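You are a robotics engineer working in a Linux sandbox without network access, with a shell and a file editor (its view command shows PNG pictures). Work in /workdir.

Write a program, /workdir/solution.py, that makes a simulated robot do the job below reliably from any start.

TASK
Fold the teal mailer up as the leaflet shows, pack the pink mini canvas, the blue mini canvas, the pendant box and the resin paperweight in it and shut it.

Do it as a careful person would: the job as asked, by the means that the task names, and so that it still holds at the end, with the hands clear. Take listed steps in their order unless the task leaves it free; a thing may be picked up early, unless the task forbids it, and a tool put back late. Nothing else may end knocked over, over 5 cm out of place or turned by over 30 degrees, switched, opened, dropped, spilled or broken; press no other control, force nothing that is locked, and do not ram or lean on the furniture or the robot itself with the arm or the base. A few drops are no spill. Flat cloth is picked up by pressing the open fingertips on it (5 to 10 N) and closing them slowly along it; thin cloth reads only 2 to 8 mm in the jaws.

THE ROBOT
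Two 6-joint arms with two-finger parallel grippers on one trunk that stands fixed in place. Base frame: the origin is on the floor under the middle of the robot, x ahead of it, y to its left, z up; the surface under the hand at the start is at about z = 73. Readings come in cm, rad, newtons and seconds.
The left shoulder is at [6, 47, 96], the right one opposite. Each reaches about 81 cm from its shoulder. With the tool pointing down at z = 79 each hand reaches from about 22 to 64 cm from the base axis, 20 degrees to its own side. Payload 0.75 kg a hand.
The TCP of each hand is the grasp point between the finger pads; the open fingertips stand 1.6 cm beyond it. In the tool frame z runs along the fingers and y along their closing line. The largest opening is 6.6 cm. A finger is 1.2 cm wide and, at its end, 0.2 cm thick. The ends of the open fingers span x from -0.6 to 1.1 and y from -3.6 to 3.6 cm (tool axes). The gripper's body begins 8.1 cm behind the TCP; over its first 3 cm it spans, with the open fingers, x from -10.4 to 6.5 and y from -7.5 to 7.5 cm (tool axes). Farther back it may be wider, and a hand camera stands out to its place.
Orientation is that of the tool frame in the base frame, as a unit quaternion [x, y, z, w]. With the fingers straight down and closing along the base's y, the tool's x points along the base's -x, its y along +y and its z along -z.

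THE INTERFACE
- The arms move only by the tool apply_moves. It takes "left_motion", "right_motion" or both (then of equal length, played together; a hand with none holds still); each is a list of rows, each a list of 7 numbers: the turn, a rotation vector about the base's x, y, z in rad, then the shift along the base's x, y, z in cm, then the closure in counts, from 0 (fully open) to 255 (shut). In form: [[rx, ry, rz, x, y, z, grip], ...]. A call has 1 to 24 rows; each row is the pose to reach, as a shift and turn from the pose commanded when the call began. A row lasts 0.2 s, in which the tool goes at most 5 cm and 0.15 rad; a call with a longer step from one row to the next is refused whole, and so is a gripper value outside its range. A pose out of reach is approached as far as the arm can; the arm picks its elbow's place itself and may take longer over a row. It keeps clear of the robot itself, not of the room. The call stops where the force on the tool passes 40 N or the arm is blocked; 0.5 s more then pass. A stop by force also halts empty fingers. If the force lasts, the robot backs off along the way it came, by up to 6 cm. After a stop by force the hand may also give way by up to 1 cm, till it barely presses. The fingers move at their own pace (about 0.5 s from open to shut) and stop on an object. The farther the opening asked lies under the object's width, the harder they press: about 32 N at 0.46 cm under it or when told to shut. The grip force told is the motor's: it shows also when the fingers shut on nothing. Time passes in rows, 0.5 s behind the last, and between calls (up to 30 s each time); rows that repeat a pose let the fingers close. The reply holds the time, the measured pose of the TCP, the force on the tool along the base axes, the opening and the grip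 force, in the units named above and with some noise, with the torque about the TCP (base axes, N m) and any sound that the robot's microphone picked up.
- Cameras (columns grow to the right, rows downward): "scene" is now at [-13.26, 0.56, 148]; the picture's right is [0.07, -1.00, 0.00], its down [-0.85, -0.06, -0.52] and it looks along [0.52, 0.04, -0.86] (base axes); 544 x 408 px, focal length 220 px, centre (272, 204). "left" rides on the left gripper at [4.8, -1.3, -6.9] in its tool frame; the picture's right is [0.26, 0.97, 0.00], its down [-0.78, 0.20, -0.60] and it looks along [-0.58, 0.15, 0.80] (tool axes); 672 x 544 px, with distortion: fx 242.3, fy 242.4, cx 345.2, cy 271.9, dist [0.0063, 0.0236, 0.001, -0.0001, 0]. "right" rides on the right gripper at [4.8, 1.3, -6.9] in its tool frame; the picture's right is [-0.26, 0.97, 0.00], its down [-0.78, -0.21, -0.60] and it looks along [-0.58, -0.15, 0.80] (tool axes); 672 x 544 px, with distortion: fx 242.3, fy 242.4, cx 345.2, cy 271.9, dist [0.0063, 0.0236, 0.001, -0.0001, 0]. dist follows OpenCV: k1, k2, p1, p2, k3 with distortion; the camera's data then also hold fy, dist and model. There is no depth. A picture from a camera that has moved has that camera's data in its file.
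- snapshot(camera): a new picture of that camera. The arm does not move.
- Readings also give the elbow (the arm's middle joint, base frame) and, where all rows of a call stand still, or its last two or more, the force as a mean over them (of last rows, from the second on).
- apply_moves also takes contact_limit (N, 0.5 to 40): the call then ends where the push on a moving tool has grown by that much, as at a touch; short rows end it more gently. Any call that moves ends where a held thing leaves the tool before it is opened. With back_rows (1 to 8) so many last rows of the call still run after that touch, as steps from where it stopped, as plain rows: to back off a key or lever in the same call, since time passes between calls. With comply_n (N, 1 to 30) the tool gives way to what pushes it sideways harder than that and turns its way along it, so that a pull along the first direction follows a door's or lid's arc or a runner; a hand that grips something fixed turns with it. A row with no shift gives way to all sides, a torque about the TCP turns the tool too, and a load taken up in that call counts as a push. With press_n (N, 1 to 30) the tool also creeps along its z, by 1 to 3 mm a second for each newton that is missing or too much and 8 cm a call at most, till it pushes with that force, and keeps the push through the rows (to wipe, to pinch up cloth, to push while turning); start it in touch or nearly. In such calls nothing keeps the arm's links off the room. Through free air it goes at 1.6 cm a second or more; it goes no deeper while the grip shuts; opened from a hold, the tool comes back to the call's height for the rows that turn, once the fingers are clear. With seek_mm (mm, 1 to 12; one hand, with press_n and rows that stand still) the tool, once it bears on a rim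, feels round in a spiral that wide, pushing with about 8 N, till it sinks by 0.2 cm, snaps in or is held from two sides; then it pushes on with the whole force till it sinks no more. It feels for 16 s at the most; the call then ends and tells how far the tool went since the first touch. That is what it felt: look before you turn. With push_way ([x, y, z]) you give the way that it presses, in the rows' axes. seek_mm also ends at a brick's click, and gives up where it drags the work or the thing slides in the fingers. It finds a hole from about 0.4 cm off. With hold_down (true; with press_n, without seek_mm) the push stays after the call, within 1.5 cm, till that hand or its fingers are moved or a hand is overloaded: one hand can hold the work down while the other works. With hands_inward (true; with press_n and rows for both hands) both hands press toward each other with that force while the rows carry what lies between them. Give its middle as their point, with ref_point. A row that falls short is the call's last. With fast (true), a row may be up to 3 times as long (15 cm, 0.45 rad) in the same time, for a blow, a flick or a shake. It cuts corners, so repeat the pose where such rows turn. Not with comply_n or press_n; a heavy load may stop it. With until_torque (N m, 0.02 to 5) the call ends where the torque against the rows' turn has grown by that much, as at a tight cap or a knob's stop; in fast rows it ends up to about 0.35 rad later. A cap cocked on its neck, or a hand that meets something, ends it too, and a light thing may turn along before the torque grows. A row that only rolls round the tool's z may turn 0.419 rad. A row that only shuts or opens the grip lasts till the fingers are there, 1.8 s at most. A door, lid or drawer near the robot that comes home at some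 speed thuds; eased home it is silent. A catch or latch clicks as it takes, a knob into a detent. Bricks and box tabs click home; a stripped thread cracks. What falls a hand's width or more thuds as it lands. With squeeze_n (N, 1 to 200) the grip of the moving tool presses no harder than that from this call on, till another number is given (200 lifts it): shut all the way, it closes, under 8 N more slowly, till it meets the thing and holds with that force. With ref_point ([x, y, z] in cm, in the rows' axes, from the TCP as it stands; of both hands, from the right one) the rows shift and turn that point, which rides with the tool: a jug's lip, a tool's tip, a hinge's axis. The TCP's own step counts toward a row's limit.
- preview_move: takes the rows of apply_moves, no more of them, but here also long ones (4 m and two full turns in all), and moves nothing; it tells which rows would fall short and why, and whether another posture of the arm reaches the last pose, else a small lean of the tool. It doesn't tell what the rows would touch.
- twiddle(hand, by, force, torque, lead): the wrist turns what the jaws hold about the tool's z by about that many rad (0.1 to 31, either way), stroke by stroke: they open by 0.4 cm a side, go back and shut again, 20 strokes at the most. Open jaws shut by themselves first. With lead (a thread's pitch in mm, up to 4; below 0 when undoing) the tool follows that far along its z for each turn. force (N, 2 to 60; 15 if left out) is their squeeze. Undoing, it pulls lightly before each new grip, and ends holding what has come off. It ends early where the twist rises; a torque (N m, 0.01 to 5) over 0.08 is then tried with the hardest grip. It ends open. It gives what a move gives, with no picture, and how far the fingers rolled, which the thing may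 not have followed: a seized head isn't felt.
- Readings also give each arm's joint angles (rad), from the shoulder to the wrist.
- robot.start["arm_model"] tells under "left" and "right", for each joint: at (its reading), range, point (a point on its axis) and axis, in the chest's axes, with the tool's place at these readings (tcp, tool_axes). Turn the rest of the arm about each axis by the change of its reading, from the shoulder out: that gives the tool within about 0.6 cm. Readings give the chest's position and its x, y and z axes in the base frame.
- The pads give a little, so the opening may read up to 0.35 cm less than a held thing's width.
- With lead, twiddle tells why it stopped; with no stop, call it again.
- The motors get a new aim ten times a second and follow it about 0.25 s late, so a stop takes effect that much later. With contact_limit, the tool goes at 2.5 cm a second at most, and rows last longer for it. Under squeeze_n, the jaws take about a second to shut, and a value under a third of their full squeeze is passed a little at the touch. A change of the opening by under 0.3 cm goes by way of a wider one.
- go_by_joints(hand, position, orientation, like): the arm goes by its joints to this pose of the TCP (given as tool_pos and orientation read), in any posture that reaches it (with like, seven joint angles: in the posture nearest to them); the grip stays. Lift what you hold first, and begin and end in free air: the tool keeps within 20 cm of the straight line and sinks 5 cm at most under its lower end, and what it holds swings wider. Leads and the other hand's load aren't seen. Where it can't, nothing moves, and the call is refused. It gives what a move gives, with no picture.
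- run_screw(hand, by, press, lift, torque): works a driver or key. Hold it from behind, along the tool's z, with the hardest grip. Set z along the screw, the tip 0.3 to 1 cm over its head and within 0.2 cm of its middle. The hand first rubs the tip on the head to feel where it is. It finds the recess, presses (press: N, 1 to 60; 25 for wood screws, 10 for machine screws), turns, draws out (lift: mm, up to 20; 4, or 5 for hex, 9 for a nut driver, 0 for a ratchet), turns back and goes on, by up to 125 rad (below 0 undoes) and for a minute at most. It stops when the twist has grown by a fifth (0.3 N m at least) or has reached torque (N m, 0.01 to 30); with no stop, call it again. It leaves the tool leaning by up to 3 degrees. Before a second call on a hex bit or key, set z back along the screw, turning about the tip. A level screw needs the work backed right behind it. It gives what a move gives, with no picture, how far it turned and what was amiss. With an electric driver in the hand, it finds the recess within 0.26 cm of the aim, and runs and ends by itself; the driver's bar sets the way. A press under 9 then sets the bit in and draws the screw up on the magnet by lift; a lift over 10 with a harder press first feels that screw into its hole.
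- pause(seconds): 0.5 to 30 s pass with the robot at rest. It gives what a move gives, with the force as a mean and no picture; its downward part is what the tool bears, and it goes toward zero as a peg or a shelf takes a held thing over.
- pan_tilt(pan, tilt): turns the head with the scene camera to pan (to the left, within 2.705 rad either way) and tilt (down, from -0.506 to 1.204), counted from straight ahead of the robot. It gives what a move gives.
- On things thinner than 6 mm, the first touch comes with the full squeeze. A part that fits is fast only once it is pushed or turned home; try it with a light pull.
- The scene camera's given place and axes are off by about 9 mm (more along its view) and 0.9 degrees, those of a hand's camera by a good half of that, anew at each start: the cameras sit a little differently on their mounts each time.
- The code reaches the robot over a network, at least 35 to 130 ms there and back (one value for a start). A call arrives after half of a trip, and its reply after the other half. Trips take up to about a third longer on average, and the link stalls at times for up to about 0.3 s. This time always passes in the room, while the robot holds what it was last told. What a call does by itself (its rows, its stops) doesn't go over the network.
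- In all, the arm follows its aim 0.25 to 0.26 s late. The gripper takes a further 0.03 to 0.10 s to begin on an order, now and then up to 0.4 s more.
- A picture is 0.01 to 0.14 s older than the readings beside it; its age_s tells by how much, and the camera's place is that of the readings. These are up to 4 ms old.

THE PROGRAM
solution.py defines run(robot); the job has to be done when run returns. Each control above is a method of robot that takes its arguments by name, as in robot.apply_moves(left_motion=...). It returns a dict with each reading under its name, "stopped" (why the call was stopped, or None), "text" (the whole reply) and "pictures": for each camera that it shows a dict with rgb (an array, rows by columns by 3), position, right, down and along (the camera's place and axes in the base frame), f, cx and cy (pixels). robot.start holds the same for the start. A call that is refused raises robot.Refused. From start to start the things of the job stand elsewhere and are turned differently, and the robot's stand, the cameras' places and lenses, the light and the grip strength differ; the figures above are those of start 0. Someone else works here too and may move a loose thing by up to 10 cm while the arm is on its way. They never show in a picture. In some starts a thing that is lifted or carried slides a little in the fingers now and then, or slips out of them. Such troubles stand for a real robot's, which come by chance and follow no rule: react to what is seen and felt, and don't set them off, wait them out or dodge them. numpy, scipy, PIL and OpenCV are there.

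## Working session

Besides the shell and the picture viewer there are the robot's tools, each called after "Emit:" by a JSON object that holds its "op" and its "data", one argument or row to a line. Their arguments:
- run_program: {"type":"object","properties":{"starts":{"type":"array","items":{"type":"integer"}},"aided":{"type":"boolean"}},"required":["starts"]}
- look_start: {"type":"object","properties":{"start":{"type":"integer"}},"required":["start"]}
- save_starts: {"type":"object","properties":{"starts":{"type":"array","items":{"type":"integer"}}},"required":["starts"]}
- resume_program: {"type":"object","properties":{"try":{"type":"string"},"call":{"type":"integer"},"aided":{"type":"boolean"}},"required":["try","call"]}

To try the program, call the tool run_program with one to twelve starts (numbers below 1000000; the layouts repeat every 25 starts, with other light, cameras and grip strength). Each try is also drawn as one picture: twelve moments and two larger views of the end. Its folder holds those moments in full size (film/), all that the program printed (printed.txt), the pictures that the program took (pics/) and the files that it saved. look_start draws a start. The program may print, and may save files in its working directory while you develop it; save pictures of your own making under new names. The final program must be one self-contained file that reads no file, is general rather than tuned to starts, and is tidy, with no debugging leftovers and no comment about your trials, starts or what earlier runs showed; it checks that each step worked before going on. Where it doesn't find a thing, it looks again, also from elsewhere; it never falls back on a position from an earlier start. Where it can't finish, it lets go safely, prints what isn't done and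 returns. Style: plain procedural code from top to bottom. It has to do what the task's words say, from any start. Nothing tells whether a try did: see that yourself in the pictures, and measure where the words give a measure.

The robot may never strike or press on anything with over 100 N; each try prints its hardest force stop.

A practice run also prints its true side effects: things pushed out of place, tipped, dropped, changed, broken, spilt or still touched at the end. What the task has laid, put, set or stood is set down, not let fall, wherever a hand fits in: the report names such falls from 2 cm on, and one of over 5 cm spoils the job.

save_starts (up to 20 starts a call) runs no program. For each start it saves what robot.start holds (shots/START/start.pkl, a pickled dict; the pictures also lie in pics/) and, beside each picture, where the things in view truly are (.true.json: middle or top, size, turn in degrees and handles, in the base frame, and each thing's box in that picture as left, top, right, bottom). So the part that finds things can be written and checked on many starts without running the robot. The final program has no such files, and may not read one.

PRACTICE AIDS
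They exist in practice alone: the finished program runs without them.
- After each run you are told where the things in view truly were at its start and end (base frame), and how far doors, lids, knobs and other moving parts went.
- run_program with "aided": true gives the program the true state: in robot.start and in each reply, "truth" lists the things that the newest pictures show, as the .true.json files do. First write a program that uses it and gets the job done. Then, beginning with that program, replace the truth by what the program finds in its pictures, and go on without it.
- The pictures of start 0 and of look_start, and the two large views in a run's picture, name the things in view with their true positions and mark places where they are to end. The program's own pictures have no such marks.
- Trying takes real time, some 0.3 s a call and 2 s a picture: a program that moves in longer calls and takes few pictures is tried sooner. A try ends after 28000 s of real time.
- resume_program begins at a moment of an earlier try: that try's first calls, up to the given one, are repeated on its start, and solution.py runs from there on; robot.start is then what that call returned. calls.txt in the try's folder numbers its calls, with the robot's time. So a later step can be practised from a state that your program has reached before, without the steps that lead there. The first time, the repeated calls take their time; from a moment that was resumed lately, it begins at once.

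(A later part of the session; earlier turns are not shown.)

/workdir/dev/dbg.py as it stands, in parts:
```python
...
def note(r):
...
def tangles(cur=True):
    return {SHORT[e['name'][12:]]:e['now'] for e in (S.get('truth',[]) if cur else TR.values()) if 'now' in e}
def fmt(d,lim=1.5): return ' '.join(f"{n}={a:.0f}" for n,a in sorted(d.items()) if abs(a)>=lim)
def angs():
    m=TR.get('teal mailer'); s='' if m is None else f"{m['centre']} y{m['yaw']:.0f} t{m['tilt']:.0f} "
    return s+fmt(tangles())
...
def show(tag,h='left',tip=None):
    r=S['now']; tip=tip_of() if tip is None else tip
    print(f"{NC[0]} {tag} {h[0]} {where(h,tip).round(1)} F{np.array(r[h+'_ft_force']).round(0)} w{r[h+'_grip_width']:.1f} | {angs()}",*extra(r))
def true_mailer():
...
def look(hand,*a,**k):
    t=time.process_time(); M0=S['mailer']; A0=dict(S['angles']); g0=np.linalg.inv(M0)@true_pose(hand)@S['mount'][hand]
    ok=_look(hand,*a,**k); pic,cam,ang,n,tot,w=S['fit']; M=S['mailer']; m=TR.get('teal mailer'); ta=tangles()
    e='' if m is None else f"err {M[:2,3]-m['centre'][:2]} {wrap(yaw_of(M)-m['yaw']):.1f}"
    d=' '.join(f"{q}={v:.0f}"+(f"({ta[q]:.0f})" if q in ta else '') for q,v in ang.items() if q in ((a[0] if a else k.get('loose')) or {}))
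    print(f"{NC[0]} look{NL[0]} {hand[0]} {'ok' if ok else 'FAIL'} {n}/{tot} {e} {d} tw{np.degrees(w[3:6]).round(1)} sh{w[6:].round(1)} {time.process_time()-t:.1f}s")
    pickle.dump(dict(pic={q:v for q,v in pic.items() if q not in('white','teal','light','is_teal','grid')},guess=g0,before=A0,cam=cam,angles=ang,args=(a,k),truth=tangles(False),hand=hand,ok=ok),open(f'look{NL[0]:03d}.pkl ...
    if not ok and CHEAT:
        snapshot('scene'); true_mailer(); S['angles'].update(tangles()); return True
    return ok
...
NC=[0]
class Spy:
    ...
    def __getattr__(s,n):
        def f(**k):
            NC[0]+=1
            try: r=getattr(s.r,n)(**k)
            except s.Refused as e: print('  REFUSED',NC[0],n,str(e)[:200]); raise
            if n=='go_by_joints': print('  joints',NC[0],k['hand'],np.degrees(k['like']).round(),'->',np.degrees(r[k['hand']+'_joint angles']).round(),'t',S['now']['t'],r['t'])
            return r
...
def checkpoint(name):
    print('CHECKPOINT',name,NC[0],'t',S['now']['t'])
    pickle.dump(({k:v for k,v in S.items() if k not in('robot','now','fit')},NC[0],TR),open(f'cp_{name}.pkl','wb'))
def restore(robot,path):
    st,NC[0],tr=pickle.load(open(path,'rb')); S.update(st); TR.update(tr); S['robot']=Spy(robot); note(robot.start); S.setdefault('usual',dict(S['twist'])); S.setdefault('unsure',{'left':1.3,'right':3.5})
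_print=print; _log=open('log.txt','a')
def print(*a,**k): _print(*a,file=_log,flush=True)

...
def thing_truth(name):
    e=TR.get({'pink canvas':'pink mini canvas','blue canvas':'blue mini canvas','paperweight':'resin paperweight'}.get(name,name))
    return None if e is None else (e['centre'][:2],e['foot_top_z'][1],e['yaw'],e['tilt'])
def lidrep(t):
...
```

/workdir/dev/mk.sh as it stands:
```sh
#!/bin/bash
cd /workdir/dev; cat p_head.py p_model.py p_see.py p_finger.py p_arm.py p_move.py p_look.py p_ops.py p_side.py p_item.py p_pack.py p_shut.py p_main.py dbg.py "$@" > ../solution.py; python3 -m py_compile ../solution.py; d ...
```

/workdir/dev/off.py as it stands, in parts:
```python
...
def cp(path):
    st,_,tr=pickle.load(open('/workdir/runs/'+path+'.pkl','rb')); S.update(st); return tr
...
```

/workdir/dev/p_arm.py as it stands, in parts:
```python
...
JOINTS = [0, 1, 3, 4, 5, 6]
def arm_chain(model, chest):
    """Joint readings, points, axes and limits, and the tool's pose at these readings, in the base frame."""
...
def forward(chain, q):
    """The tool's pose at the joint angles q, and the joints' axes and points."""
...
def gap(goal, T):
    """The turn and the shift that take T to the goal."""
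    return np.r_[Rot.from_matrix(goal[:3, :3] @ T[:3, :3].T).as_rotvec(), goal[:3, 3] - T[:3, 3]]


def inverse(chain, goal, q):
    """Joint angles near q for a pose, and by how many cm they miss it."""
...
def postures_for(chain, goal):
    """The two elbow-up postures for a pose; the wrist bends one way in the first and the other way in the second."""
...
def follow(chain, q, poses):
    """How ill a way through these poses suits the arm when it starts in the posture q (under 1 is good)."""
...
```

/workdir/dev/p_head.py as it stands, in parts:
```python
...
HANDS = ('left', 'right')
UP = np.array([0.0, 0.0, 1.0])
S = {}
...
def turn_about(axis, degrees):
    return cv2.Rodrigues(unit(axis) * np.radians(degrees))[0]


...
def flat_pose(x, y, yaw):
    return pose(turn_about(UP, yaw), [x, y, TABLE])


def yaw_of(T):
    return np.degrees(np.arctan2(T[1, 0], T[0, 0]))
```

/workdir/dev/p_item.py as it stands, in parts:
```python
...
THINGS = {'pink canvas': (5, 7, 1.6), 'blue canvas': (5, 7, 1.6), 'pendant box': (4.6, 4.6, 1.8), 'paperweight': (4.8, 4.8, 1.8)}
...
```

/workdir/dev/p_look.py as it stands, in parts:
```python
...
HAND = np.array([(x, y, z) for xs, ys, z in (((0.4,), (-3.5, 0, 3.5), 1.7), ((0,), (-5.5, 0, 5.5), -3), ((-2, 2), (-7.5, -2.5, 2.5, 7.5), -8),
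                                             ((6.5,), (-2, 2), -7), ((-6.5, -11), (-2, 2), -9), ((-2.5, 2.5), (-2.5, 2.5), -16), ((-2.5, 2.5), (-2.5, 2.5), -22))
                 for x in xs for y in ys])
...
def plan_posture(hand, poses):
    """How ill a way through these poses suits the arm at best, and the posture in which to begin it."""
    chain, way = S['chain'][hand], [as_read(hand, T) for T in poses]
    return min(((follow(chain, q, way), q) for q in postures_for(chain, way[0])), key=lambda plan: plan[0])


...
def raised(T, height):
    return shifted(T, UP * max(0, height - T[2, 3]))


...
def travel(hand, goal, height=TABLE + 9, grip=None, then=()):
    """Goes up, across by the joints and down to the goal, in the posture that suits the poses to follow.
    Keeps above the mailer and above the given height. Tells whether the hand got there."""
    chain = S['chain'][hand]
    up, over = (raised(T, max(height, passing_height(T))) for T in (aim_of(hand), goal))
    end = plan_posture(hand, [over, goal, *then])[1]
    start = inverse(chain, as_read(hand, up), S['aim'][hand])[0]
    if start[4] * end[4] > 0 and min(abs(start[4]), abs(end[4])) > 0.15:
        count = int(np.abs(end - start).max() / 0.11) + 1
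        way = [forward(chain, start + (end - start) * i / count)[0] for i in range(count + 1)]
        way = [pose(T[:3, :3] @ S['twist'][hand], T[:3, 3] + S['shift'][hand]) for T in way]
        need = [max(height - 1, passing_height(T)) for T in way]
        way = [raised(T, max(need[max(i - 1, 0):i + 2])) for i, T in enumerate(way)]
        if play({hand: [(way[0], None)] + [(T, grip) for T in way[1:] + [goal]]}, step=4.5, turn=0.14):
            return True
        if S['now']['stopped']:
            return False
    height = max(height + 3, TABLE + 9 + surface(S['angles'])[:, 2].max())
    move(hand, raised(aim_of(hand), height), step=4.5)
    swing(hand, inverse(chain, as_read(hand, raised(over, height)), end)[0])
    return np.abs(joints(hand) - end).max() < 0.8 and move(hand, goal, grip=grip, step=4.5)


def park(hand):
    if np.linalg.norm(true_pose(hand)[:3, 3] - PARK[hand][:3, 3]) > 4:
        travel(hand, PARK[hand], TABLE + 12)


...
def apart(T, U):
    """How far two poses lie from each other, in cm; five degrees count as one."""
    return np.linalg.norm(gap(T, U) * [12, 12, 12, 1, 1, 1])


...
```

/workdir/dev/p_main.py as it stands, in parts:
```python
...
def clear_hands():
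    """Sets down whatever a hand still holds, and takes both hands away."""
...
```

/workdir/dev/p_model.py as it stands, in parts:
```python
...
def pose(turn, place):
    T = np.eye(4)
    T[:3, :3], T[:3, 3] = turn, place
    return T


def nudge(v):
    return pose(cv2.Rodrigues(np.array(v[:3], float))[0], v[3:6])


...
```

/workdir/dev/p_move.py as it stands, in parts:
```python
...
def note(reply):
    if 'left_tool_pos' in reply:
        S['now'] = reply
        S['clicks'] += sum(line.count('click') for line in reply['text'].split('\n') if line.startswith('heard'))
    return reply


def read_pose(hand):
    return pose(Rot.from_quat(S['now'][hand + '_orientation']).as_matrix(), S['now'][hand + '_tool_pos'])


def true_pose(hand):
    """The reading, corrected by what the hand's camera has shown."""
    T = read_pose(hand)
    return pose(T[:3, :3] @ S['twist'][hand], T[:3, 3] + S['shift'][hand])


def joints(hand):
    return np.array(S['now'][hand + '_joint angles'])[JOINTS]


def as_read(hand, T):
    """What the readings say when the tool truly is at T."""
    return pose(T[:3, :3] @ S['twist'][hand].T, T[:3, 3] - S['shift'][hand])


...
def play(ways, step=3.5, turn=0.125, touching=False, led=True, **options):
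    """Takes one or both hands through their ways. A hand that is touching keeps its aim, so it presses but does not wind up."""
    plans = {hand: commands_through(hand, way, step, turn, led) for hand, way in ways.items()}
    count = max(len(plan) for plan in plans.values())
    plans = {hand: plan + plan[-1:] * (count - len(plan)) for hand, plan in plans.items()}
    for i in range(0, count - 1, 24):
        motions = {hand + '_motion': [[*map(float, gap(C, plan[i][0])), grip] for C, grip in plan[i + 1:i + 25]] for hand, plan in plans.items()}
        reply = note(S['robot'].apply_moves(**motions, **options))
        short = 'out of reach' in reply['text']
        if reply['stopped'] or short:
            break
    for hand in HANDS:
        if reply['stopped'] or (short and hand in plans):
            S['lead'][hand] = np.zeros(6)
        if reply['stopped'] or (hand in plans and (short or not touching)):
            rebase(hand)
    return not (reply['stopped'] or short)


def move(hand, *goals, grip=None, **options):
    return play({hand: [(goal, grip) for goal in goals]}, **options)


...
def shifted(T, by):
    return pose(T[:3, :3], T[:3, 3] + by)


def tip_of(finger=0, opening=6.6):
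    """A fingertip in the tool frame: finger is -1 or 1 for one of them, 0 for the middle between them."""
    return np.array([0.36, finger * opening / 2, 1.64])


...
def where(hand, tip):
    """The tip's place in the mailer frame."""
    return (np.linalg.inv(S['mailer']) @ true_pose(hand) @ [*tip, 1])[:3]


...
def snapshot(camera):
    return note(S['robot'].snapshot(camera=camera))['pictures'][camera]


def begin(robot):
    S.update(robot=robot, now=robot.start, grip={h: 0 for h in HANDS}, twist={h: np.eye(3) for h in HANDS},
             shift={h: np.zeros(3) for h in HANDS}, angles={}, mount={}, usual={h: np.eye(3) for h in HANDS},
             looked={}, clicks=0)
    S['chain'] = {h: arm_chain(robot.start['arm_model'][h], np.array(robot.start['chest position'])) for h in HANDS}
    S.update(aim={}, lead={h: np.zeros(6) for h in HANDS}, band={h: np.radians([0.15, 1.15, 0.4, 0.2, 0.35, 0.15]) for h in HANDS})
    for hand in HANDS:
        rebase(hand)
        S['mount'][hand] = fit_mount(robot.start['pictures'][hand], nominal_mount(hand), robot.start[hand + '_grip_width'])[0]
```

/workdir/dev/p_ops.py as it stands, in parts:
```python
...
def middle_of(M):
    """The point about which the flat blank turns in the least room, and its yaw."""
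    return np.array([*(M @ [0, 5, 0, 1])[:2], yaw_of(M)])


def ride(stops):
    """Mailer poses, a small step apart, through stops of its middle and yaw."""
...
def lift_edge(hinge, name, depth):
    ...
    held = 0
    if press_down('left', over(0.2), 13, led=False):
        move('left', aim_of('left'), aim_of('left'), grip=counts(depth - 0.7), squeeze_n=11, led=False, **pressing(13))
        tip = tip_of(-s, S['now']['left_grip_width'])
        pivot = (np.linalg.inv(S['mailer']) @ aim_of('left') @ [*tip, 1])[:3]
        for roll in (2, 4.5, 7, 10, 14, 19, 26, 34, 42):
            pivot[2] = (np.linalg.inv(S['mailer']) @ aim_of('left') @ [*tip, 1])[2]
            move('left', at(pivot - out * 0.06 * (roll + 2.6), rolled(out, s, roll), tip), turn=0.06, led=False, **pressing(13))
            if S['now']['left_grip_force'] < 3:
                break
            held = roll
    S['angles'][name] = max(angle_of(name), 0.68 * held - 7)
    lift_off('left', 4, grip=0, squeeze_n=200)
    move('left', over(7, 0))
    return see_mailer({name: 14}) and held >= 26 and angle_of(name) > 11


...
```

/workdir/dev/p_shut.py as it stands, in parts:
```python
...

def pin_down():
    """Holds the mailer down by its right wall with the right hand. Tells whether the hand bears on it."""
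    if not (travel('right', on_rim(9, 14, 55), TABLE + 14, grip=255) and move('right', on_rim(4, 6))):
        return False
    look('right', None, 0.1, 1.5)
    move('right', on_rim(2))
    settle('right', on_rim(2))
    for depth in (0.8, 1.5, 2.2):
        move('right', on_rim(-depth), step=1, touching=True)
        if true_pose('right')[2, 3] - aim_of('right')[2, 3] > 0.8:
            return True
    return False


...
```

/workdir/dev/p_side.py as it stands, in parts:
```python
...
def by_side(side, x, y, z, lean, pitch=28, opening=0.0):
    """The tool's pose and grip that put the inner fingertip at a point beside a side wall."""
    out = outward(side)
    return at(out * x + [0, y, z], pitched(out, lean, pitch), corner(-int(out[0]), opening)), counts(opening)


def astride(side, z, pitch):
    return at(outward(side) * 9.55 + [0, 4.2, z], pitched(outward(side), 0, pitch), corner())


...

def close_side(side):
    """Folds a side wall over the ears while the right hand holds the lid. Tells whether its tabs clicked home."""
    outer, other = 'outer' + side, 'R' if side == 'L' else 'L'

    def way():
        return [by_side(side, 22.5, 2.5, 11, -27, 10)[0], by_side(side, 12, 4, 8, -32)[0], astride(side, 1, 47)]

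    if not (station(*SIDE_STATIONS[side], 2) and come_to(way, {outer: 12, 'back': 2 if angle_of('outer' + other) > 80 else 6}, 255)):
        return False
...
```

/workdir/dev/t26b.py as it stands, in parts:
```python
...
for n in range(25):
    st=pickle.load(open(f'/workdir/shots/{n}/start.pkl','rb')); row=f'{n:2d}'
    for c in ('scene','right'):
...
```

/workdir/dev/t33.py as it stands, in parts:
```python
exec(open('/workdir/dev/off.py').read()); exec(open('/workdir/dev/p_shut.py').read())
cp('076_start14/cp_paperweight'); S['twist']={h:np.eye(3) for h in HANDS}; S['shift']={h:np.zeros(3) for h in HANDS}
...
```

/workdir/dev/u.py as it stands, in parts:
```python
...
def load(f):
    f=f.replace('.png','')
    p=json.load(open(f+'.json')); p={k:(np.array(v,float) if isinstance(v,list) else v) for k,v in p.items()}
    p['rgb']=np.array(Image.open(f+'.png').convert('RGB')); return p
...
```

```bash
cd /workdir/dev; cp dbg.py bak2/dbg_old.py
python3 - <<'E'
s=open('dbg.py').read()
s=s.replace("S.setdefault('unsure',{'left':1.3,'right':3.5})","S.setdefault('looked',{'left':joints('left')}); S.setdefault('clicks',0)")
s=s.replace("if q not in('white','teal','light','is_teal','grid')","if q not in('white','teal','light','is_teal','grid','bright')")
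s+='''
import sys,traceback
T0=time.time(); LIMIT=3600
class Enough(Exception): pass
_play=play
def play(ways,*a,**k):
    if time.time()-T0>LIMIT: raise Enough()
    ok=_play(ways,*a,**k); f=sys._getframe(1); names=[]
    while f and len(names)<2:
        if f.f_code.co_name not in('move','wrapped','<genexpr>','play'): names.append(f.f_code.co_name)
        f=f.f_back
    h=list(ways)[0]; r=S['now']
    if 'mailer' in S: print(f"  {NC[0]} t{r['t']:.0f} {'<'.join(names)} {h[0]} {where(h,tip_of()).round(1)} e{apart(true_pose(h),list(ways.values())[0][-1][0]):.1f} F{np.array(r[h+'_ft_force']).round(0)} w{r[h+'_grip_width']:.2f} | {angs()}")
    return ok
STEPN={}
def _wrap(name,cp):
    f=globals()[name]
    def wrapped(*a,**k):
        tag=name+''.join('_'+x.replace(' ','') for x in a if isinstance(x,str))
        if cp:
            STEPN[tag]=STEPN.get(tag,-1)+1; checkpoint(tag+str(STEPN[tag]))
        else: print('>',NC[0],tag,*[np.round(x,1) for x in a if isinstance(x,(int,float))])
        r=f(*a,**k)
        M=S.get('mailer')
        print('##' if cp else '<',NC[0],tag,'->',r if not isinstance(r,(np.ndarray,tuple)) else 'val',f"t{S['now']['t']:.0f} wall{time.time()-T0:.0f}",'' if M is None else f"M{M[:2,3]} {yaw_of(M):.0f}",fmt(S['angles']) if cp else '')
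        if cp: print('## true',fmt(tangles(False)))
        return r
    globals()[name]=wrapped
for _n in 'fold_front fold_back fold_ear crease_sides close_side fold_wing pack fold_tuck shut_lid'.split(): _wrap(_n,True)
for _n in 'find_mailer drag lift_edge take_flap carry station come_to work_ear hold_lid pin_down crease_flap take_thing stow'.split(): _wrap(_n,False)
_see_thing=see_thing
def see_thing(name):
    T,pic=_see_thing(name); print('   scene',name,None if T is None else (T[:3,3],round(yaw_of(T))),'true',thing_truth(name)); return T,pic
_look_at_thing=look_at_thing
def look_at_thing(hand,name,near):
    T=_look_at_thing(hand,name,near); print('   thing',hand,name,None if T is None else (T[:3,3],round(yaw_of(T))),'true',thing_truth(name)); return T
_choose_hold=choose_hold
def choose_hold(name,T):
    c=_choose_hold(name,T); print('   choice',c); return c
def go_on(first=0,last=99,tries=2):
    steps=job()[first:last]
    try:
        while steps and any(steps[0][1](*steps[0][2:]) for _ in range(tries)): steps.pop(0)
        print('### END',len(steps),'left',[s[0] for s in steps[:1]],'t',S['now']['t'])
        if not steps and last==99: clear_hands(); snapshot('scene'); print('### FINAL',angs())
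    except Exception: print('### CRASH',traceback.format_exc())
def run(robot):
    begin(Spy(robot)); note(robot.start); park('right'); go_on()
'''
open('dbg.py','w').write(s)
E
cat > mock.py <<'E'
import sys,json,glob,inspect,traceback
exec(open('/workdir/dev/off.py').read())
class Mock:
    class Refused(Exception): pass
    def __init__(s,n):
        s.start=pickle.load(open(f'/workdir/shots/{n}/start.pkl','rb')); s.r={k:v for k,v in s.start.items()}
        s.chain={h:arm_chain(s.start['arm_model'][h],np.array(s.start['chest position'])) for h in HANDS}
        s.q={h:np.array(s.start[h+'_joint angles'])[JOINTS] for h in HANDS}; s.t=0; s.calls=0; s.pics=0; s.grip={h:0 for h in HANDS}; s.bad=[]
        s.cmd={h:forward(s.chain[h],s.q[h])[0] for h in HANDS}
    def reply(s,text=''):
        s.calls+=1; r=dict(s.r); names=[f.function for f in inspect.stack(0)]
        for h in HANDS:
            T=forward(s.chain[h],s.q[h])[0]
            if 'pin_down' in names and h=='right': T=shifted(T,1.2*UP)
            w=6.6*(1-s.grip[h]/255)
            if s.grip[h]==255: w=THINGS[S['thing']][0] if 'pack' in names and 'station' not in names else 0.85 if h=='left' and 'close_side' in names and 'station' not in names else 0.3
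            r.update({h+'_tool_pos':T[:3,3],h+'_orientation':Rot.from_matrix(T[:3,:3]).as_quat(),h+'_joint angles':np.insert(s.q[h],2,0),h+'_grip_width':w,h+'_grip_force':20})
        r.update(t=s.t,text=text,stopped=None); return r
    def apply_moves(s,**k):
        text=''
        for h in HANDS:
            rows=k.get(h+'_motion')
            if rows is None: continue
            assert 1<=len(rows)<=24; C0=s.cmd[h]; last=np.zeros(6)
            for row in rows:
                row_=np.array(row[:6]); assert np.linalg.norm(row_[3:]-last[3:])<=5 and np.linalg.norm(gap(nudge(row_),nudge(last))[:3])<=0.15 and 0<=row[6]<=255; last=row_
                s.cmd[h]=pose(cv2.Rodrigues(row_[:3])[0]@C0[:3,:3],C0[:3,3]+row_[3:]); s.q[h],miss=inverse(s.chain[h],s.cmd[h],s.q[h]); s.grip[h]=row[6]
                if miss>0.7: text='out of reach'; s.bad.append((h,round(miss,1),[f.function for f in inspect.stack(0)][2:6]))
            s.t+=0.2*len(rows)+0.5
            if text: s.cmd[h]=forward(s.chain[h],s.q[h])[0]; S['lead'][h]*=0
        return s.reply(text)
    def go_by_joints(s,hand,position,orientation,like):
        s.q[hand]=np.array(like)[JOINTS]; s.cmd[hand]=forward(s.chain[hand],s.q[hand])[0]; s.t+=8; s.swings=getattr(s,'swings',0)+1; return s.reply()
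    def pause(s,seconds): s.t+=seconds; return s.reply()
    def pan_tilt(s,**k): s.t+=1; return s.reply()
    def snapshot(s,camera): s.pics+=1; r=s.reply(); r['pictures']={camera:s.start['pictures'][camera]}; return r
def look(hand,*a,**k): snapshot(hand); S['looked'][hand]=joints(hand); return True
def mailer_in_scene(pic,angles): return S.get('mailer',S['true0'])
_drag=drag
def drag(spots,shift,turn):
    a=middle_of(S['mailer']); _drag(spots,shift,turn); S['mailer']=ride([a,a+[*shift,turn]])[-1]
_press_home=press_home
def press_home(side): _press_home(side); S['clicks']+=2
def see_thing(name):
    S['thing']=name; e=S['things'][{'pink canvas':'pink mini canvas','blue canvas':'blue mini canvas','paperweight':'resin paperweight'}.get(name,name)]
    return pose(turn_about(UP,e['yaw']+S['yawoff']),[*e['centre'][:2],e['foot_top_z'][1]]),S['robot'].start['pictures']['scene']
def look_at_thing(hand,name,near): snapshot(hand); return near
def fit_mount(pic,m,o): return m,1
for n in map(int,sys.argv[1:]):
    S.clear(); robot=Mock(n); tr={e['name']:e for f in glob.glob(f'/workdir/shots/{n}/pics/*.true.json') for e in (lambda j: j if isinstance(j,list) else j.get('things',j))(json.load(open(f)))}
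    m=tr['teal mailer']; S['true0']=flat_pose(*m['centre'][:2],m['yaw']); S['things']=tr; S['yawoff']=0
    try: run(robot)
    except Exception: traceback.print_exc()
    print(n,'t',round(robot.t),'calls',robot.calls,'pics',robot.pics,'swings',getattr(robot,'swings',0),'bad',robot.bad[:3],flush=True)
E
time python3 mock.py 14 2>&1 | tail -30
```

```text
Not done: lock the left side wall, bend the right wing of the lid, bend the left wing of the lid, pack the pink canvas, pack the blue canvas, pack the pendant box, pack the paperweight, bend the tuck flap, shut the lid
14 t 840 calls 401 pics 81 swings 34 bad []
real	0m6.611s
user	0m6.723s
sys	0m0.040s
```

```bash
cd /workdir/dev; cat >> mock.py <<'E'
E
python3 - <<'E'
s=open('/workdir/dev/mock.py').read()
s=s.replace("for n in map(int,sys.argv[1:]):","""import os
if os.environ.get('V'):
    def _w(name):
        f=globals()[name]
        def g(*a,**k):
            r=f(*a,**k); M=S.get('mailer',np.eye(4)); print(name,[x for x in a if isinstance(x,(str,int,float))],r if isinstance(r,(bool,np.bool_)) else '',round(S['robot'].t),M[:2,3],round(yaw_of(M))); return r
        globals()[name]=g
    for _n in os.environ['V'].split(): _w(_n)
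for n in map(int,sys.argv[1:]):""")
open('/workdir/dev/mock.py','w').write(s)
E
V="station carry come_to hold_lid close_side swing travel" python3 mock.py 14 2>&1 | tail -60
```

```text
travel ['left', 85.0] True 620 [41.06 28.42] -129
travel ['left', 90.0] True 623 [41.06 28.42] -129
swing ['left'] True 632 [41.06 28.42] -129
travel ['left'] False 632 [41.06 28.42] -129
swing ['left'] True 641 [41.06 28.42] -129
travel ['left', 85.0] True 642 [41.06 28.42] -129
travel ['left', 90.0] True 646 [41.06 28.42] -129
come_to [255] False 646 [41.06 28.42] -129
close_side ['L'] False 646 [41.06 28.42] -129
station [40.5, 28.5, -129, 2] True 646 [41.06 28.42] -129
swing ['left'] True 655 [41.06 28.42] -129
travel ['left'] False 655 [41.06 28.42] -129
swing ['left'] True 663 [41.06 28.42] -129
travel ['left', 85.0] True 664 [41.06 28.42] -129
travel ['left', 90.0] True 668 [41.06 28.42] -129
swing ['left'] True 677 [41.06 28.42] -129
travel ['left'] False 677 [41.06 28.42] -129
swing ['left'] True 685 [41.06 28.42] -129
travel ['left', 85.0] True 686 [41.06 28.42] -129
travel ['left', 90.0] True 690 [41.06 28.42] -129
swing ['left'] True 699 [41.06 28.42] -129
travel ['left'] False 699 [41.06 28.42] -129
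swing ['left'] True 708 [41.06 28.42] -129
travel ['left', 85.0] True 708 [41.06 28.42] -129
travel ['left', 90.0] True 712 [41.06 28.42] -129
swing ['left'] True 721 [41.06 28.42] -129
travel ['left'] False 721 [41.06 28.42] -129
swing ['left'] True 730 [41.06 28.42] -129
travel ['left', 85.0] True 731 [41.06 28.42] -129
travel ['left', 90.0] True 734 [41.06 28.42] -129
come_to [255] False 734 [41.06 28.42] -129
close_side ['L'] False 734 [41.06 28.42] -129
station [40.5, 28.5, -129, 2] True 734 [41.06 28.42] -129
swing ['left'] True 743 [41.06 28.42] -129
travel ['left'] False 743 [41.06 28.42] -129
swing ['left'] True 752 [41.06 28.42] -129
travel ['left', 85.0] True 753 [41.06 28.42] -129
travel ['left', 90.0] True 757 [41.06 28.42] -129
swing ['left'] True 766 [41.06 28.42] -129
travel ['left'] False 766 [41.06 28.42] -129
swing ['left'] True 774 [41.06 28.42] -129
travel ['left', 85.0] True 775 [41.06 28.42] -129
travel ['left', 90.0] True 779 [41.06 28.42] -129
swing ['left'] True 788 [41.06 28.42] -129
travel ['left'] False 788 [41.06 28.42] -129
swing ['left'] True 796 [41.06 28.42] -129
travel ['left', 85.0] True 797 [41.06 28.42] -129
travel ['left', 90.0] True 801 [41.06 28.42] -129
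swing ['left'] True 810 [41.06 28.42] -129
travel ['left'] False 810 [41.06 28.42] -129
swing ['left'] True 819 [41.06 28.42] -129
travel ['left', 85.0] True 819 [41.06 28.42] -129
travel ['left', 90.0] True 823 [41.06 28.42] -129
come_to [255] False 823 [41.06 28.42] -129
close_side ['L'] False 823 [41.06 28.42] -129
travel ['left', 85.0] True 830 [41.06 28.42] -129
swing ['right'] True 839 [41.06 28.42] -129
travel ['right', 85.0] True 840 [41.06 28.42] -129
Not done: lock the left side wall, bend the right wing of the lid, bend the left wing of the lid, pack the pink canvas, pack the blue canvas, pack the pendant box, pack the paperweight, bend the tuck flap, shut the lid
14 t 840 calls 401 pics 81 swings 34 bad []
```

```bash
cd /workdir/dev; python3 - <<'E'
s=open('/workdir/dev/mock.py').read()
s=s.replace("for n in map(int,sys.argv[1:]):","""if os.environ.get('SW'):
    _swing=swing
    def swing(hand,q):
        f=sys._getframe(1).f_locals; print('swing',hand,round(S['robot'].t),[x.function for x in inspect.stack(0)][2:5],'start',np.degrees(f['start']).round(),'end',np.degrees(f['end']).round(),'q',np.degrees(q).round(),f['goal'][:3,3],f['over'][2,3].round(),round(f['height'])); return _swing(hand,q)
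for n in map(int,sys.argv[1:]):""")
open('/workdir/dev/mock.py','w').write(s)
E
SW=1 python3 mock.py 14 2>&1 | head -12; grep -n "joints" /workdir/runs/07[2-4]*/log.txt | head; cat k5.py | sed -n 1,200p | grep -n "travel"
```

```text
swing right 399 ['hold_lid', 'close_side', '<genexpr>'] start [  5. -23. 118.   0.  84.   5.] end [  59.   35.   97.  -57.  -28. -152.] q [  59.   21.   89. -102.  -24. -103.] [31.16  9.24 89.25] 89.0 104
swing left 469 ['come_to', 'close_side', '<genexpr>'] start [ 21.   8. 123.   2.  44.  71.] end [  -7.   48.   59. -154.  -87.  -49.] q [  -8.   55.    6. -148. -105.  -27.] [57.56 44.97 85.47] 85.0 104
swing left 478 ['park', 'find_mailer', 'come_to'] start [  -8.   55.    6. -148. -105.  -27.] end [-31. -13. 108.  -0.  85. -31.] q [-31. -13. 107.  -0.  85. -31.] [ 31.  62. 104.] 104.0 104
swing left 491 ['come_to', 'close_side', '<genexpr>'] start [ 32.   1. 101.  -0.  79.  32.] end [  -7.   48.   59. -154.  -87.  -49.] q [  -8.   55.    6. -148. -105.  -27.] [57.56 44.97 85.47] 85.0 104
swing left 500 ['park', 'find_mailer', 'come_to'] start [  -8.   55.    6. -148. -105.  -27.] end [-31. -13. 108.  -0.  85. -31.] q [-31. -13. 107.  -0.  85. -31.] [ 31.  62. 104.] 104.0 104
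swing left 513 ['come_to', 'close_side', '<genexpr>'] start [ 32.   1. 101.  -0.  79.  32.] end [  -7.   48.   59. -154.  -87.  -49.] q [  -8.   55.    6. -148. -105.  -27.] [57.56 44.97 85.47] 85.0 104
swing left 522 ['park', 'find_mailer', 'come_to'] start [  -8.   55.    6. -148. -105.  -27.] end [-31. -13. 108.  -0.  85. -31.] q [-31. -13. 107.  -0.  85. -31.] [ 31.  62. 104.] 104.0 104
swing left 535 ['come_to', 'close_side', '<genexpr>'] start [ 32.   1. 101.  -0.  79.  32.] end [  -7.   48.   59. -154.  -87.  -49.] q [  -8.   55.    6. -148. -105.  -27.] [57.56 44.97 85.47] 85.0 104
swing left 544 ['park', 'find_mailer', 'come_to'] start [  -8.   55.    6. -148. -105.  -27.] end [-31. -13. 108.  -0.  85. -31.] q [-31. -13. 107.  -0.  85. -31.] [ 31.  62. 104.] 104.0 104
swing left 558 ['come_to', 'close_side', '<genexpr>'] start [ 32.   1. 101.  -0.  79.  32.] end [  -7.   48.   59. -154.  -87.  -49.] q [  -8.   55.    6. -148. -105.  -27.] [57.56 44.97 85.47] 85.0 104
swing left 566 ['park', 'find_mailer', 'come_to'] start [  -8.   55.    6. -148. -105.  -27.] end [-31. -13. 108.  -0.  85. -31.] q [-31. -13. 107.  -0.  85. -31.] [ 31.  62. 104.] 104.0 104
swing left 580 ['come_to', 'close_side', '<genexpr>'] start [ 32.   1. 101.  -0.  79.  32.] end [  -7.   48.   59. -154.  -87.  -49.] q [  -8.   55.    6. -148. -105.  -27.] [57.56 44.97 85.47] 85.0 104
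/workdir/runs/072_start14/log.txt:14:  joints 329 right [ 66.  26.   0.  88.  92. -13. -81.] -> [ 66.  26.   0.  89.  93. -12. -82.] t 568.4 571.1
/workdir/runs/073_start14/log.txt:1:  joints 330 right [ 67.  26.   0.  89.  91. -13. 100.] -> [ 66.  26.   0.  90.  90. -12. 101.] t 568.9 570.9
/workdir/runs/074_start14/log.txt:1:  joints 330 right [ 67.  26.   0.  89.  91. -13. 100.] -> [ 67.  26.   0.  89.  91. -13. 100.] t 568.9 570.9
14:    travel('right', on_wing(side, s, a, 9), TABLE + 24, grip=0)
91:    travel('left', by_side('L',24,0.5,9,-32,10)[0], TABLE+24, grip=0)
```

```bash
cd /workdir/dev; cat > t47.py <<'E'
exec(open('/workdir/dev/off.py').read())
cp('072_start14/cp_station2'); print(S['mailer'][:2,3],yaw_of(S['mailer']),np.degrees(S['chain']['left']['range']).round().T)
S0=dict(S['twist'])
for tw in (0,1):
  if tw: S['twist']={h:np.eye(3) for h in HANDS}; S['shift']={h:np.zeros(3) for h in HANDS}
  for st in ((41.5,28.5,-132),(40.5,28.5,-129),(40,28.5,-128),(40,28.5,-124),(40,30,-120),(40,28.5,-136)):
    S['mailer']=flat_pose(*st); side='L'
    way=[by_side(side, 22.5, 2.5, 11, -27, 10)[0], by_side(side, 12, 4, 8, -32)[0], astride(side, 1, 47)]
    way=[as_read('left',T) for T in way]; ch=S['chain']['left']
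    for q in postures_for(ch,way[0]):
        qs=[q]
        for T in way[1:]: qs.append(inverse(ch,T,qs[-1])[0])
        print(st,round(follow(ch,q,way),2),*[np.degrees(x).round() for x in qs])
E
python3 t47.py; sed -n 1,40p /workdir/runs/074*/log.txt | cut -c1-200; cat k8.py
```

```text
[41.56 28.57] -129.76746346143082 [[-175. -104.    2. -175. -105. -175.]
 [ 175.   70.  178.  175.  126.  175.]]
(41.5, 28.5, -132) 0.4 [ -6.  53.  50.  24.  91. 133.] [ -2.  37.  92.  47.  61. 117.] [  7.  36. 122. 126.  29.  26.]
(41.5, 28.5, -132) 0.37 [  -6.   53.   50. -156.  -91.  -47.] [  -2.   37.   92. -133.  -61.  -63.] [   7.   36.  122.  -54.  -29. -154.]
(40.5, 28.5, -129) 0.42 [ -7.  47.  61.  24.  86. 133.] [ -3.  34.  98.  49.  58. 116.] [  8.  35. 126. 134.  30.  20.]
(40.5, 28.5, -129) 0.37 [  -7.   47.   61. -156.  -86.  -47.] [  -3.   34.   98. -131.  -58.  -64.] [   8.   35.  126.  -46.  -30. -160.]
(40, 28.5, -128) 0.42 [ -8.  45.  65.  24.  84. 132.] [ -3.  33. 100.  50.  57. 116.] [  8.  34. 127. 137.  31.  18.]
(40, 28.5, -128) 0.37 [  -8.   45.   65. -156.  -84.  -48.] [  -3.   33.  100. -130.  -57.  -64.] [   8.   34.  127.  -43.  -31. -162.]
(40, 28.5, -124) 0.44 [ -9.  42.  71.  25.  80. 133.] [ -4.  31. 104.  52.  54. 115.] [  9.  34. 129. 145.  31.  14.]
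(40, 28.5, -124) 0.64 [  -9.   42.   71. -155.  -80.  -47.] [  -4.   31.  104. -128.  -54.  -65.] [   9.   34.  129.  -35.  -31. -166.]
(40, 30, -120) 0.42 [-12.  39.  76.  26.  78. 133.] [ -7.  30. 107.  54.  52. 114.] [  7.  33. 132. 149.  32.  11.]
(40, 30, -120) 0.89 [ -12.   39.   76. -154.  -78.  -47.] [  -7.   30.  107. -126.  -52.  -66.] [   7.   33.  132.  -31.  -32. -169.]
(40, 28.5, -136) 0.36 [ -4.  53.  50.  23.  92. 131.] [ -1.  37.  92.  46.  63. 115.] [  7.  36. 123. 122.  31.  26.]
(40, 28.5, -136) 0.34 [  -4.   53.   50. -157.  -92.  -49.] [  -1.   37.   92. -134.  -63.  -65.] [   7.   36.  123.  -58.  -31. -154.]
(41.5, 28.5, -132) 0.35 [ -6.  52.  51.  25.  91. 131.] [ -2.  37.  93.  49.  61. 115.] [  6.  36. 122. 125.  31.  24.]
(41.5, 28.5, -132) 0.32 [  -6.   52.   51. -155.  -91.  -49.] [  -2.   37.   93. -131.  -61.  -65.] [   6.   36.  122.  -55.  -31. -156.]
(40.5, 28.5, -129) 0.37 [ -8.  47.  62.  26.  86. 131.] [ -3.  34.  98.  51.  58. 113.] [  7.  35. 126. 133.  32.  19.]
(40.5, 28.5, -129) 0.33 [  -8.   47.   62. -154.  -86.  -49.] [  -3.   34.   98. -129.  -58.  -67.] [   7.   35.  126.  -47.  -32. -161.]
(40, 28.5, -128) 0.37 [ -8.  45.  65.  26.  84. 130.] [ -4.  33. 101.  52.  57. 113.] [  7.  34. 128. 136.  33.  17.]
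(40, 28.5, -128) 0.32 [  -8.   45.   65. -154.  -84.  -50.] [  -4.   33.  101. -128.  -57.  -67.] [   7.   34.  128.  -44.  -33. -163.]
(40, 28.5, -124) 0.38 [-10.  41.  72.  27.  80. 131.] [ -4.  31. 105.  55.  54. 112.] [  8.  34. 130. 144.  33.  13.]
(40, 28.5, -124) 0.65 [ -10.   41.   72. -153.  -80.  -49.] [  -4.   31.  105. -125.  -54.  -68.] [   8.   34.  130.  -36.  -33. -167.]
(40, 30, -120) 0.37 [-13.  38.  77.  27.  78. 130.] [ -7.  29. 108.  56.  52. 111.] [  6.  33. 132. 148.  34.  11.]
(40, 30, -120) 0.9 [ -13.   38.   77. -153.  -78.  -50.] [  -7.   29.  108. -124.  -52.  -69.] [   6.   33.  132.  -32.  -34. -169.]
(40, 28.5, -136) 0.32 [ -5.  52.  51.  25.  92. 129.] [ -2.  37.  93.  48.  63. 113.] [  6.  36. 123. 121.  33.  25.]
(40, 28.5, -136) 0.3 [  -5.   52.   51. -155.  -92.  -51.] [  -2.   37.   93. -132.  -63.  -67.] [   6.   36.  123.  -59.  -33. -155.]
  joints 330 right [ 67.  26.   0.  89.  91. -13. 100.] -> [ 67.  26.   0.  89.  91. -13. 100.] t 568.9 570.9
334 look0 r ok 195/233 err [-0.05  0.18] 0.2 lid=0 back=85 tw[-2.1 -0.9  3.3] sh[ 2.1 -2.1  0. ] 0.2s
339 wing r [ 8.7  7.4 12.6] F[-3. -5.  7.] w0.2 | [41.8, 28.7, 73.3] y-131 t1 bearR=90 innerR=96 outerR=90 topR=83
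340 look1 l ok 113/211 err [ 0.01 -0.11] 1.1 lid=-0(-0) back=85 outerL=28 tw[-1.8  1.6  0.6] sh[-0.  -0.   0.2] 0.1s
CHECKPOINT anchored2 340 t 578.6
344 65 [-14.8   3.9   8.6] F[18.  3. -6.] R[-2. -3.  6.] w0.00 | [42.1, 28.6, 73.3] y-132 t1 bearL=84.6 fearL=85.5 innerL=3.9 lid=0.4 outerL=59.1 topL=4.5 wingL=-0.9
347 b165 [-8.8  4.1  7.1] F[6. 4. 6.] R[-2. -6.  8.] w0.00 | [41.6, 28.5, 73.1] y-130 t0 bearL=90.1 fearL=90.1 innerL=5.6 lid=0.3 outerL=90.5 topL=10.1 wingL=-0.9
350 over [-8.5  4.1  6.6] F[-11.   1.   5.] R[-3. -4.  6.] w5.15 | [41.6, 28.5, 73.2] y-129 t0 bearL=90.0 fearL=90.0 innerL=11.2 lid=0.4 outerL=90.4 topL=43.0 wingL=-0.9
CHECKPOINT held2 350 t 586.4
353 44 [-8.4  4.5  4.1] F[ 0. -3.  6.] R[-2. -2.  7.] w4.32 | [41.5, 28.5, 73.2] y-129 t0 back=85.2 bearL=89.5 fearL=89.3 innerL=45.5 outerL=88.4 topL=95.3 wingL=-0.9
356 66 [-8.3  4.1  1.7] F[-8. -1.  6.] R[-1. -3.  5.] w3.07 | [41.6, 28.6, 73.2] y-129 t0 back=85.3 bearL=89.4 fearL=89.4 innerL=66.4 outerL=89.0 topL=94.9 wingL=-0.9
CHECKPOINT astride2 356 t 593.7
359 low [-8.4  4.8  1.4] F[-17.  -4.  15.] R[0. 0. 5.] w3.23 | [42.0, 28.5, 73.2] y-131 t0 back=85.3 bearL=89.4 fearL=89.4 innerL=66.5 outerL=89.0 topL=94.9 wingL=-0.9
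362 hard [-8.8  4.9  1.5] F[-11.  -4.  12.] R[2. 0. 4.] w0.86 | [42.1, 28.5, 73.1] y-132 t0 back=85.1 bearL=89.5 fearL=89.6 innerL=108.6 outerL=89.9 topL=71.5 wingL=-0.9
365 open [-8.8  4.9  1.5] F[ 0. -0.  1.] R[ 0. -2.  6.] w2.24 | [42.2, 28.5, 73.2] y-132 t0 back=85.1 bearL=89.5 fearL=89.5 innerL=102.8 outerL=89.6 topL=76.3 wingL=-0.9
CHECKPOINT squeezed2 365 t 599.4
   HEARD 368 ['heard: click, click']
370 low [-9.   4.4  1.6] F[ 1. -6. 10.] R[1. 2. 4.] w2.38 | [42.1, 28.6, 73.2] y-131 t0 bearL=89.5 fearL=89.5 innerL=99.1 lid=0.0 outerL=89.6 topL=81.3 wingL=-0.9
373 off [-9.4  4.   2.7] F[-2.  0. -8.] R[-0. -1.  4.] w2.28 | [42.3, 28.9, 73.5] y-131 t2 bearL=89.5 fearL=89.5 innerL=98.0 lid=0.3 outerL=89.6 topL=81.7 wingL=-0.9
376 free [-9.6  4.3  3.1] F[ 1. -0. -8.] R[ 5. 12. -7.] w2.24 | [42.4, 28.9, 73.1] y-131 t0 back=84.9 bearL=89.5 fearL=89.5 front=86.7 innerL=97.5 lid=0.3 outerL=89.5 topL=81.7 wingL=-0.9
CHECKPOINT homeL 376 t 608.1
def run(robot):
    restore(robot,'/workdir/runs/072_start14/cp_station2.pkl'); side='L'
    S['angles'].update(front=87)
    move('left',side_start(side))
    hold_lid('R'); lean_lid(S['angles']['back']); rep('wing',cam='scene',h='right')
    look('left', {'outerL': 4, 'back': 2,'lid':2}, 1)
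    checkpoint('anchored2')
    raise_side('L'); checkpoint('held2')
    straddle(side,((-20,-28),(-20,-28),(-10,-20),(0,-12),(10,-4),(20,4),(32,9),(44,9)))
    straddle(side,((52,6),(60,3),(66,0),(66,0)))
    checkpoint('astride2')
    move('left', astride(side,0.6,28), touching=True, step=0.5, turn=0.05); both('low')
    move('left', *[aim_of('left')] * 5, grip=255, squeeze_n=200, touching=True); both('hard')
    move('left', *[aim_of('left')] * 3, grip=counts(2.2), touching=True); both('open')
    checkpoint('squeezed2')
    for z, pitch in ((1.7,40),(1.7, 45), (1.0, 47)):
        move('left', astride(side,z, pitch), astride(side,z, pitch), touching=True, step=0.5, turn=0.05)
    both('low')
    move('left', astride(side,2.5, 40), touching=True); rebase('left'); both('off'); leave_lid(); both('free'); checkpoint('homeL')
```

```bash
cd /workdir/dev; python3 - <<'E'
s=open('p_look.py').read()
s=s.replace("""    return min(((follow(chain, q, way), q) for q in postures_for(chain, way[0])), key=lambda plan: plan[0])
""","""    plans = [(follow(chain, q, way) + 0.15 * (q[4] * S['aim'][hand][4] < 0), q) for q in postures_for(chain, way[0])]
    return min(plans, key=lambda plan: plan[0])
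""")
s=s.replace("""    swing(hand, inverse(chain, as_read(hand, raised(over, height)), end)[0])
    return np.abs(joints(hand) - end).max() < 0.8 and move(hand, goal, grip=grip, step=4.5)
""","""    while end[1] > -0.8 and (np.c_[HAND, np.ones(len(HAND))] @ forward(chain, end)[0][2]).min() < height - 4:
        end[1] -= 0.04
    swing(hand, end)
    return np.abs(joints(hand) - end).max() < 0.5 and move(hand, over, goal, grip=grip, step=4.5)
""")
open('p_look.py','w').write(s)
E
(SW=1 python3 mock.py $(seq 0 12) > /tmp/m1.txt 2>&1 &  SW=1 python3 mock.py $(seq 13 24) > /tmp/m2.txt 2>&1; wait) ; sed -i "s/f\['start'\]/f['start']/" mock.py; cat /tmp/m1.txt /tmp/m2.txt | grep -v ^swing | cut -c1-330; grep ^swing /tmp/m2.txt | head -24 | cut -c1-220
```

```text
Not done: bend the left wing of the lid, pack the pink canvas, pack the blue canvas, pack the pendant box, pack the paperweight, bend the tuck flap, shut the lid
0 t 750 calls 396 pics 58 swings 0 bad []
Not done: bend the left wing of the lid, pack the pink canvas, pack the blue canvas, pack the pendant box, pack the paperweight, bend the tuck flap, shut the lid
1 t 727 calls 380 pics 54 swings 0 bad []
Not done: bend the left wing of the lid, pack the pink canvas, pack the blue canvas, pack the pendant box, pack the paperweight, bend the tuck flap, shut the lid
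2 t 757 calls 399 pics 58 swings 0 bad []
Not done: bend the left wing of the lid, pack the pink canvas, pack the blue canvas, pack the pendant box, pack the paperweight, bend the tuck flap, shut the lid
3 t 725 calls 381 pics 54 swings 0 bad []
Not done: bend the left wing of the lid, pack the pink canvas, pack the blue canvas, pack the pendant box, pack the paperweight, bend the tuck flap, shut the lid
4 t 747 calls 397 pics 58 swings 0 bad []
Not done: bend the left wing of the lid, pack the pink canvas, pack the blue canvas, pack the pendant box, pack the paperweight, bend the tuck flap, shut the lid
5 t 745 calls 394 pics 58 swings 0 bad []
Not done: bend the left wing of the lid, pack the pink canvas, pack the blue canvas, pack the pendant box, pack the paperweight, bend the tuck flap, shut the lid
6 t 724 calls 380 pics 54 swings 0 bad []
Not done: bend the left wing of the lid, pack the pink canvas, pack the blue canvas, pack the pendant box, pack the paperweight, bend the tuck flap, shut the lid
7 t 747 calls 397 pics 58 swings 0 bad []
Not done: bend the left wing of the lid, pack the pink canvas, pack the blue canvas, pack the pendant box, pack the paperweight, bend the tuck flap, shut the lid
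8 t 769 calls 412 pics 62 swings 0 bad []
Not done: bend the left wing of the lid, pack the pink canvas, pack the blue canvas, pack the pendant box, pack the paperweight, bend the tuck flap, shut the lid
9 t 745 calls 396 pics 58 swings 0 bad []
Not done: bend the left wing of the lid, pack the pink canvas, pack the blue canvas, pack the pendant box, pack the paperweight, bend the tuck flap, shut the lid
10 t 748 calls 397 pics 58 swings 0 bad []
Not done: bend the left wing of the lid, pack the pink canvas, pack the blue canvas, pack the pendant box, pack the paperweight, bend the tuck flap, shut the lid
11 t 726 calls 381 pics 54 swings 0 bad []
Not done: bend the left wing of the lid, pack the pink canvas, pack the blue canvas, pack the pendant box, pack the paperweight, bend the tuck flap, shut the lid
12 t 740 calls 396 pics 58 swings 0 bad []
Not done: bend the left wing of the lid, pack the pink canvas, pack the blue canvas, pack the pendant box, pack the paperweight, bend the tuck flap, shut the lid
13 t 751 calls 396 pics 58 swings 0 bad []
Not done: bend the left wing of the lid, pack the pink canvas, pack the blue canvas, pack the pendant box, pack the paperweight, bend the tuck flap, shut the lid
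14 t 708 calls 365 pics 50 swings 0 bad []
Not done: bend the left wing of the lid, pack the pink canvas, pack the blue canvas, pack the pendant box, pack the paperweight, bend the tuck flap, shut the lid
15 t 750 calls 397 pics 58 swings 0 bad []
Not done: bend the left wing of the lid, pack the pink canvas, pack the blue canvas, pack the pendant box, pack the paperweight, bend the tuck flap, shut the lid
16 t 742 calls 397 pics 58 swings 0 bad []
Not done: bend the left wing of the lid, pack the pink canvas, pack the blue canvas, pack the pendant box, pack the paperweight, bend the tuck flap, shut the lid
17 t 751 calls 396 pics 58 swings 0 bad []
Not done: bend the left wing of the lid, pack the pink canvas, pack the blue canvas, pack the pendant box, pack the paperweight, bend the tuck flap, shut the lid
18 t 748 calls 397 pics 58 swings 0 bad []
Not done: bend the left wing of the lid, pack the pink canvas, pack the blue canvas, pack the pendant box, pack the paperweight, bend the tuck flap, shut the lid
19 t 746 calls 397 pics 58 swings 0 bad []
Not done: bend the left wing of the lid, pack the pink canvas, pack the blue canvas, pack the pendant box, pack the paperweight, bend the tuck flap, shut the lid
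20 t 751 calls 398 pics 58 swings 0 bad []
Not done: bend the left wing of the lid, pack the pink canvas, pack the blue canvas, pack the pendant box, pack the paperweight, bend the tuck flap, shut the lid
21 t 745 calls 397 pics 58 swings 0 bad []
Not done: bend the left wing of the lid, pack the pink canvas, pack the blue canvas, pack the pendant box, pack the paperweight, bend the tuck flap, shut the lid
22 t 726 calls 381 pics 54 swings 0 bad []
Not done: bend the left wing of the lid, pack the pink canvas, pack the blue canvas, pack the pendant box, pack the paperweight, bend the tuck flap, shut the lid
23 t 744 calls 396 pics 58 swings 0 bad []
Not done: bend the left wing of the lid, pack the pink canvas, pack the blue canvas, pack the pendant box, pack the paperweight, bend the tuck flap, shut the lid
24 t 746 calls 396 pics 58 swings 0 bad []
```

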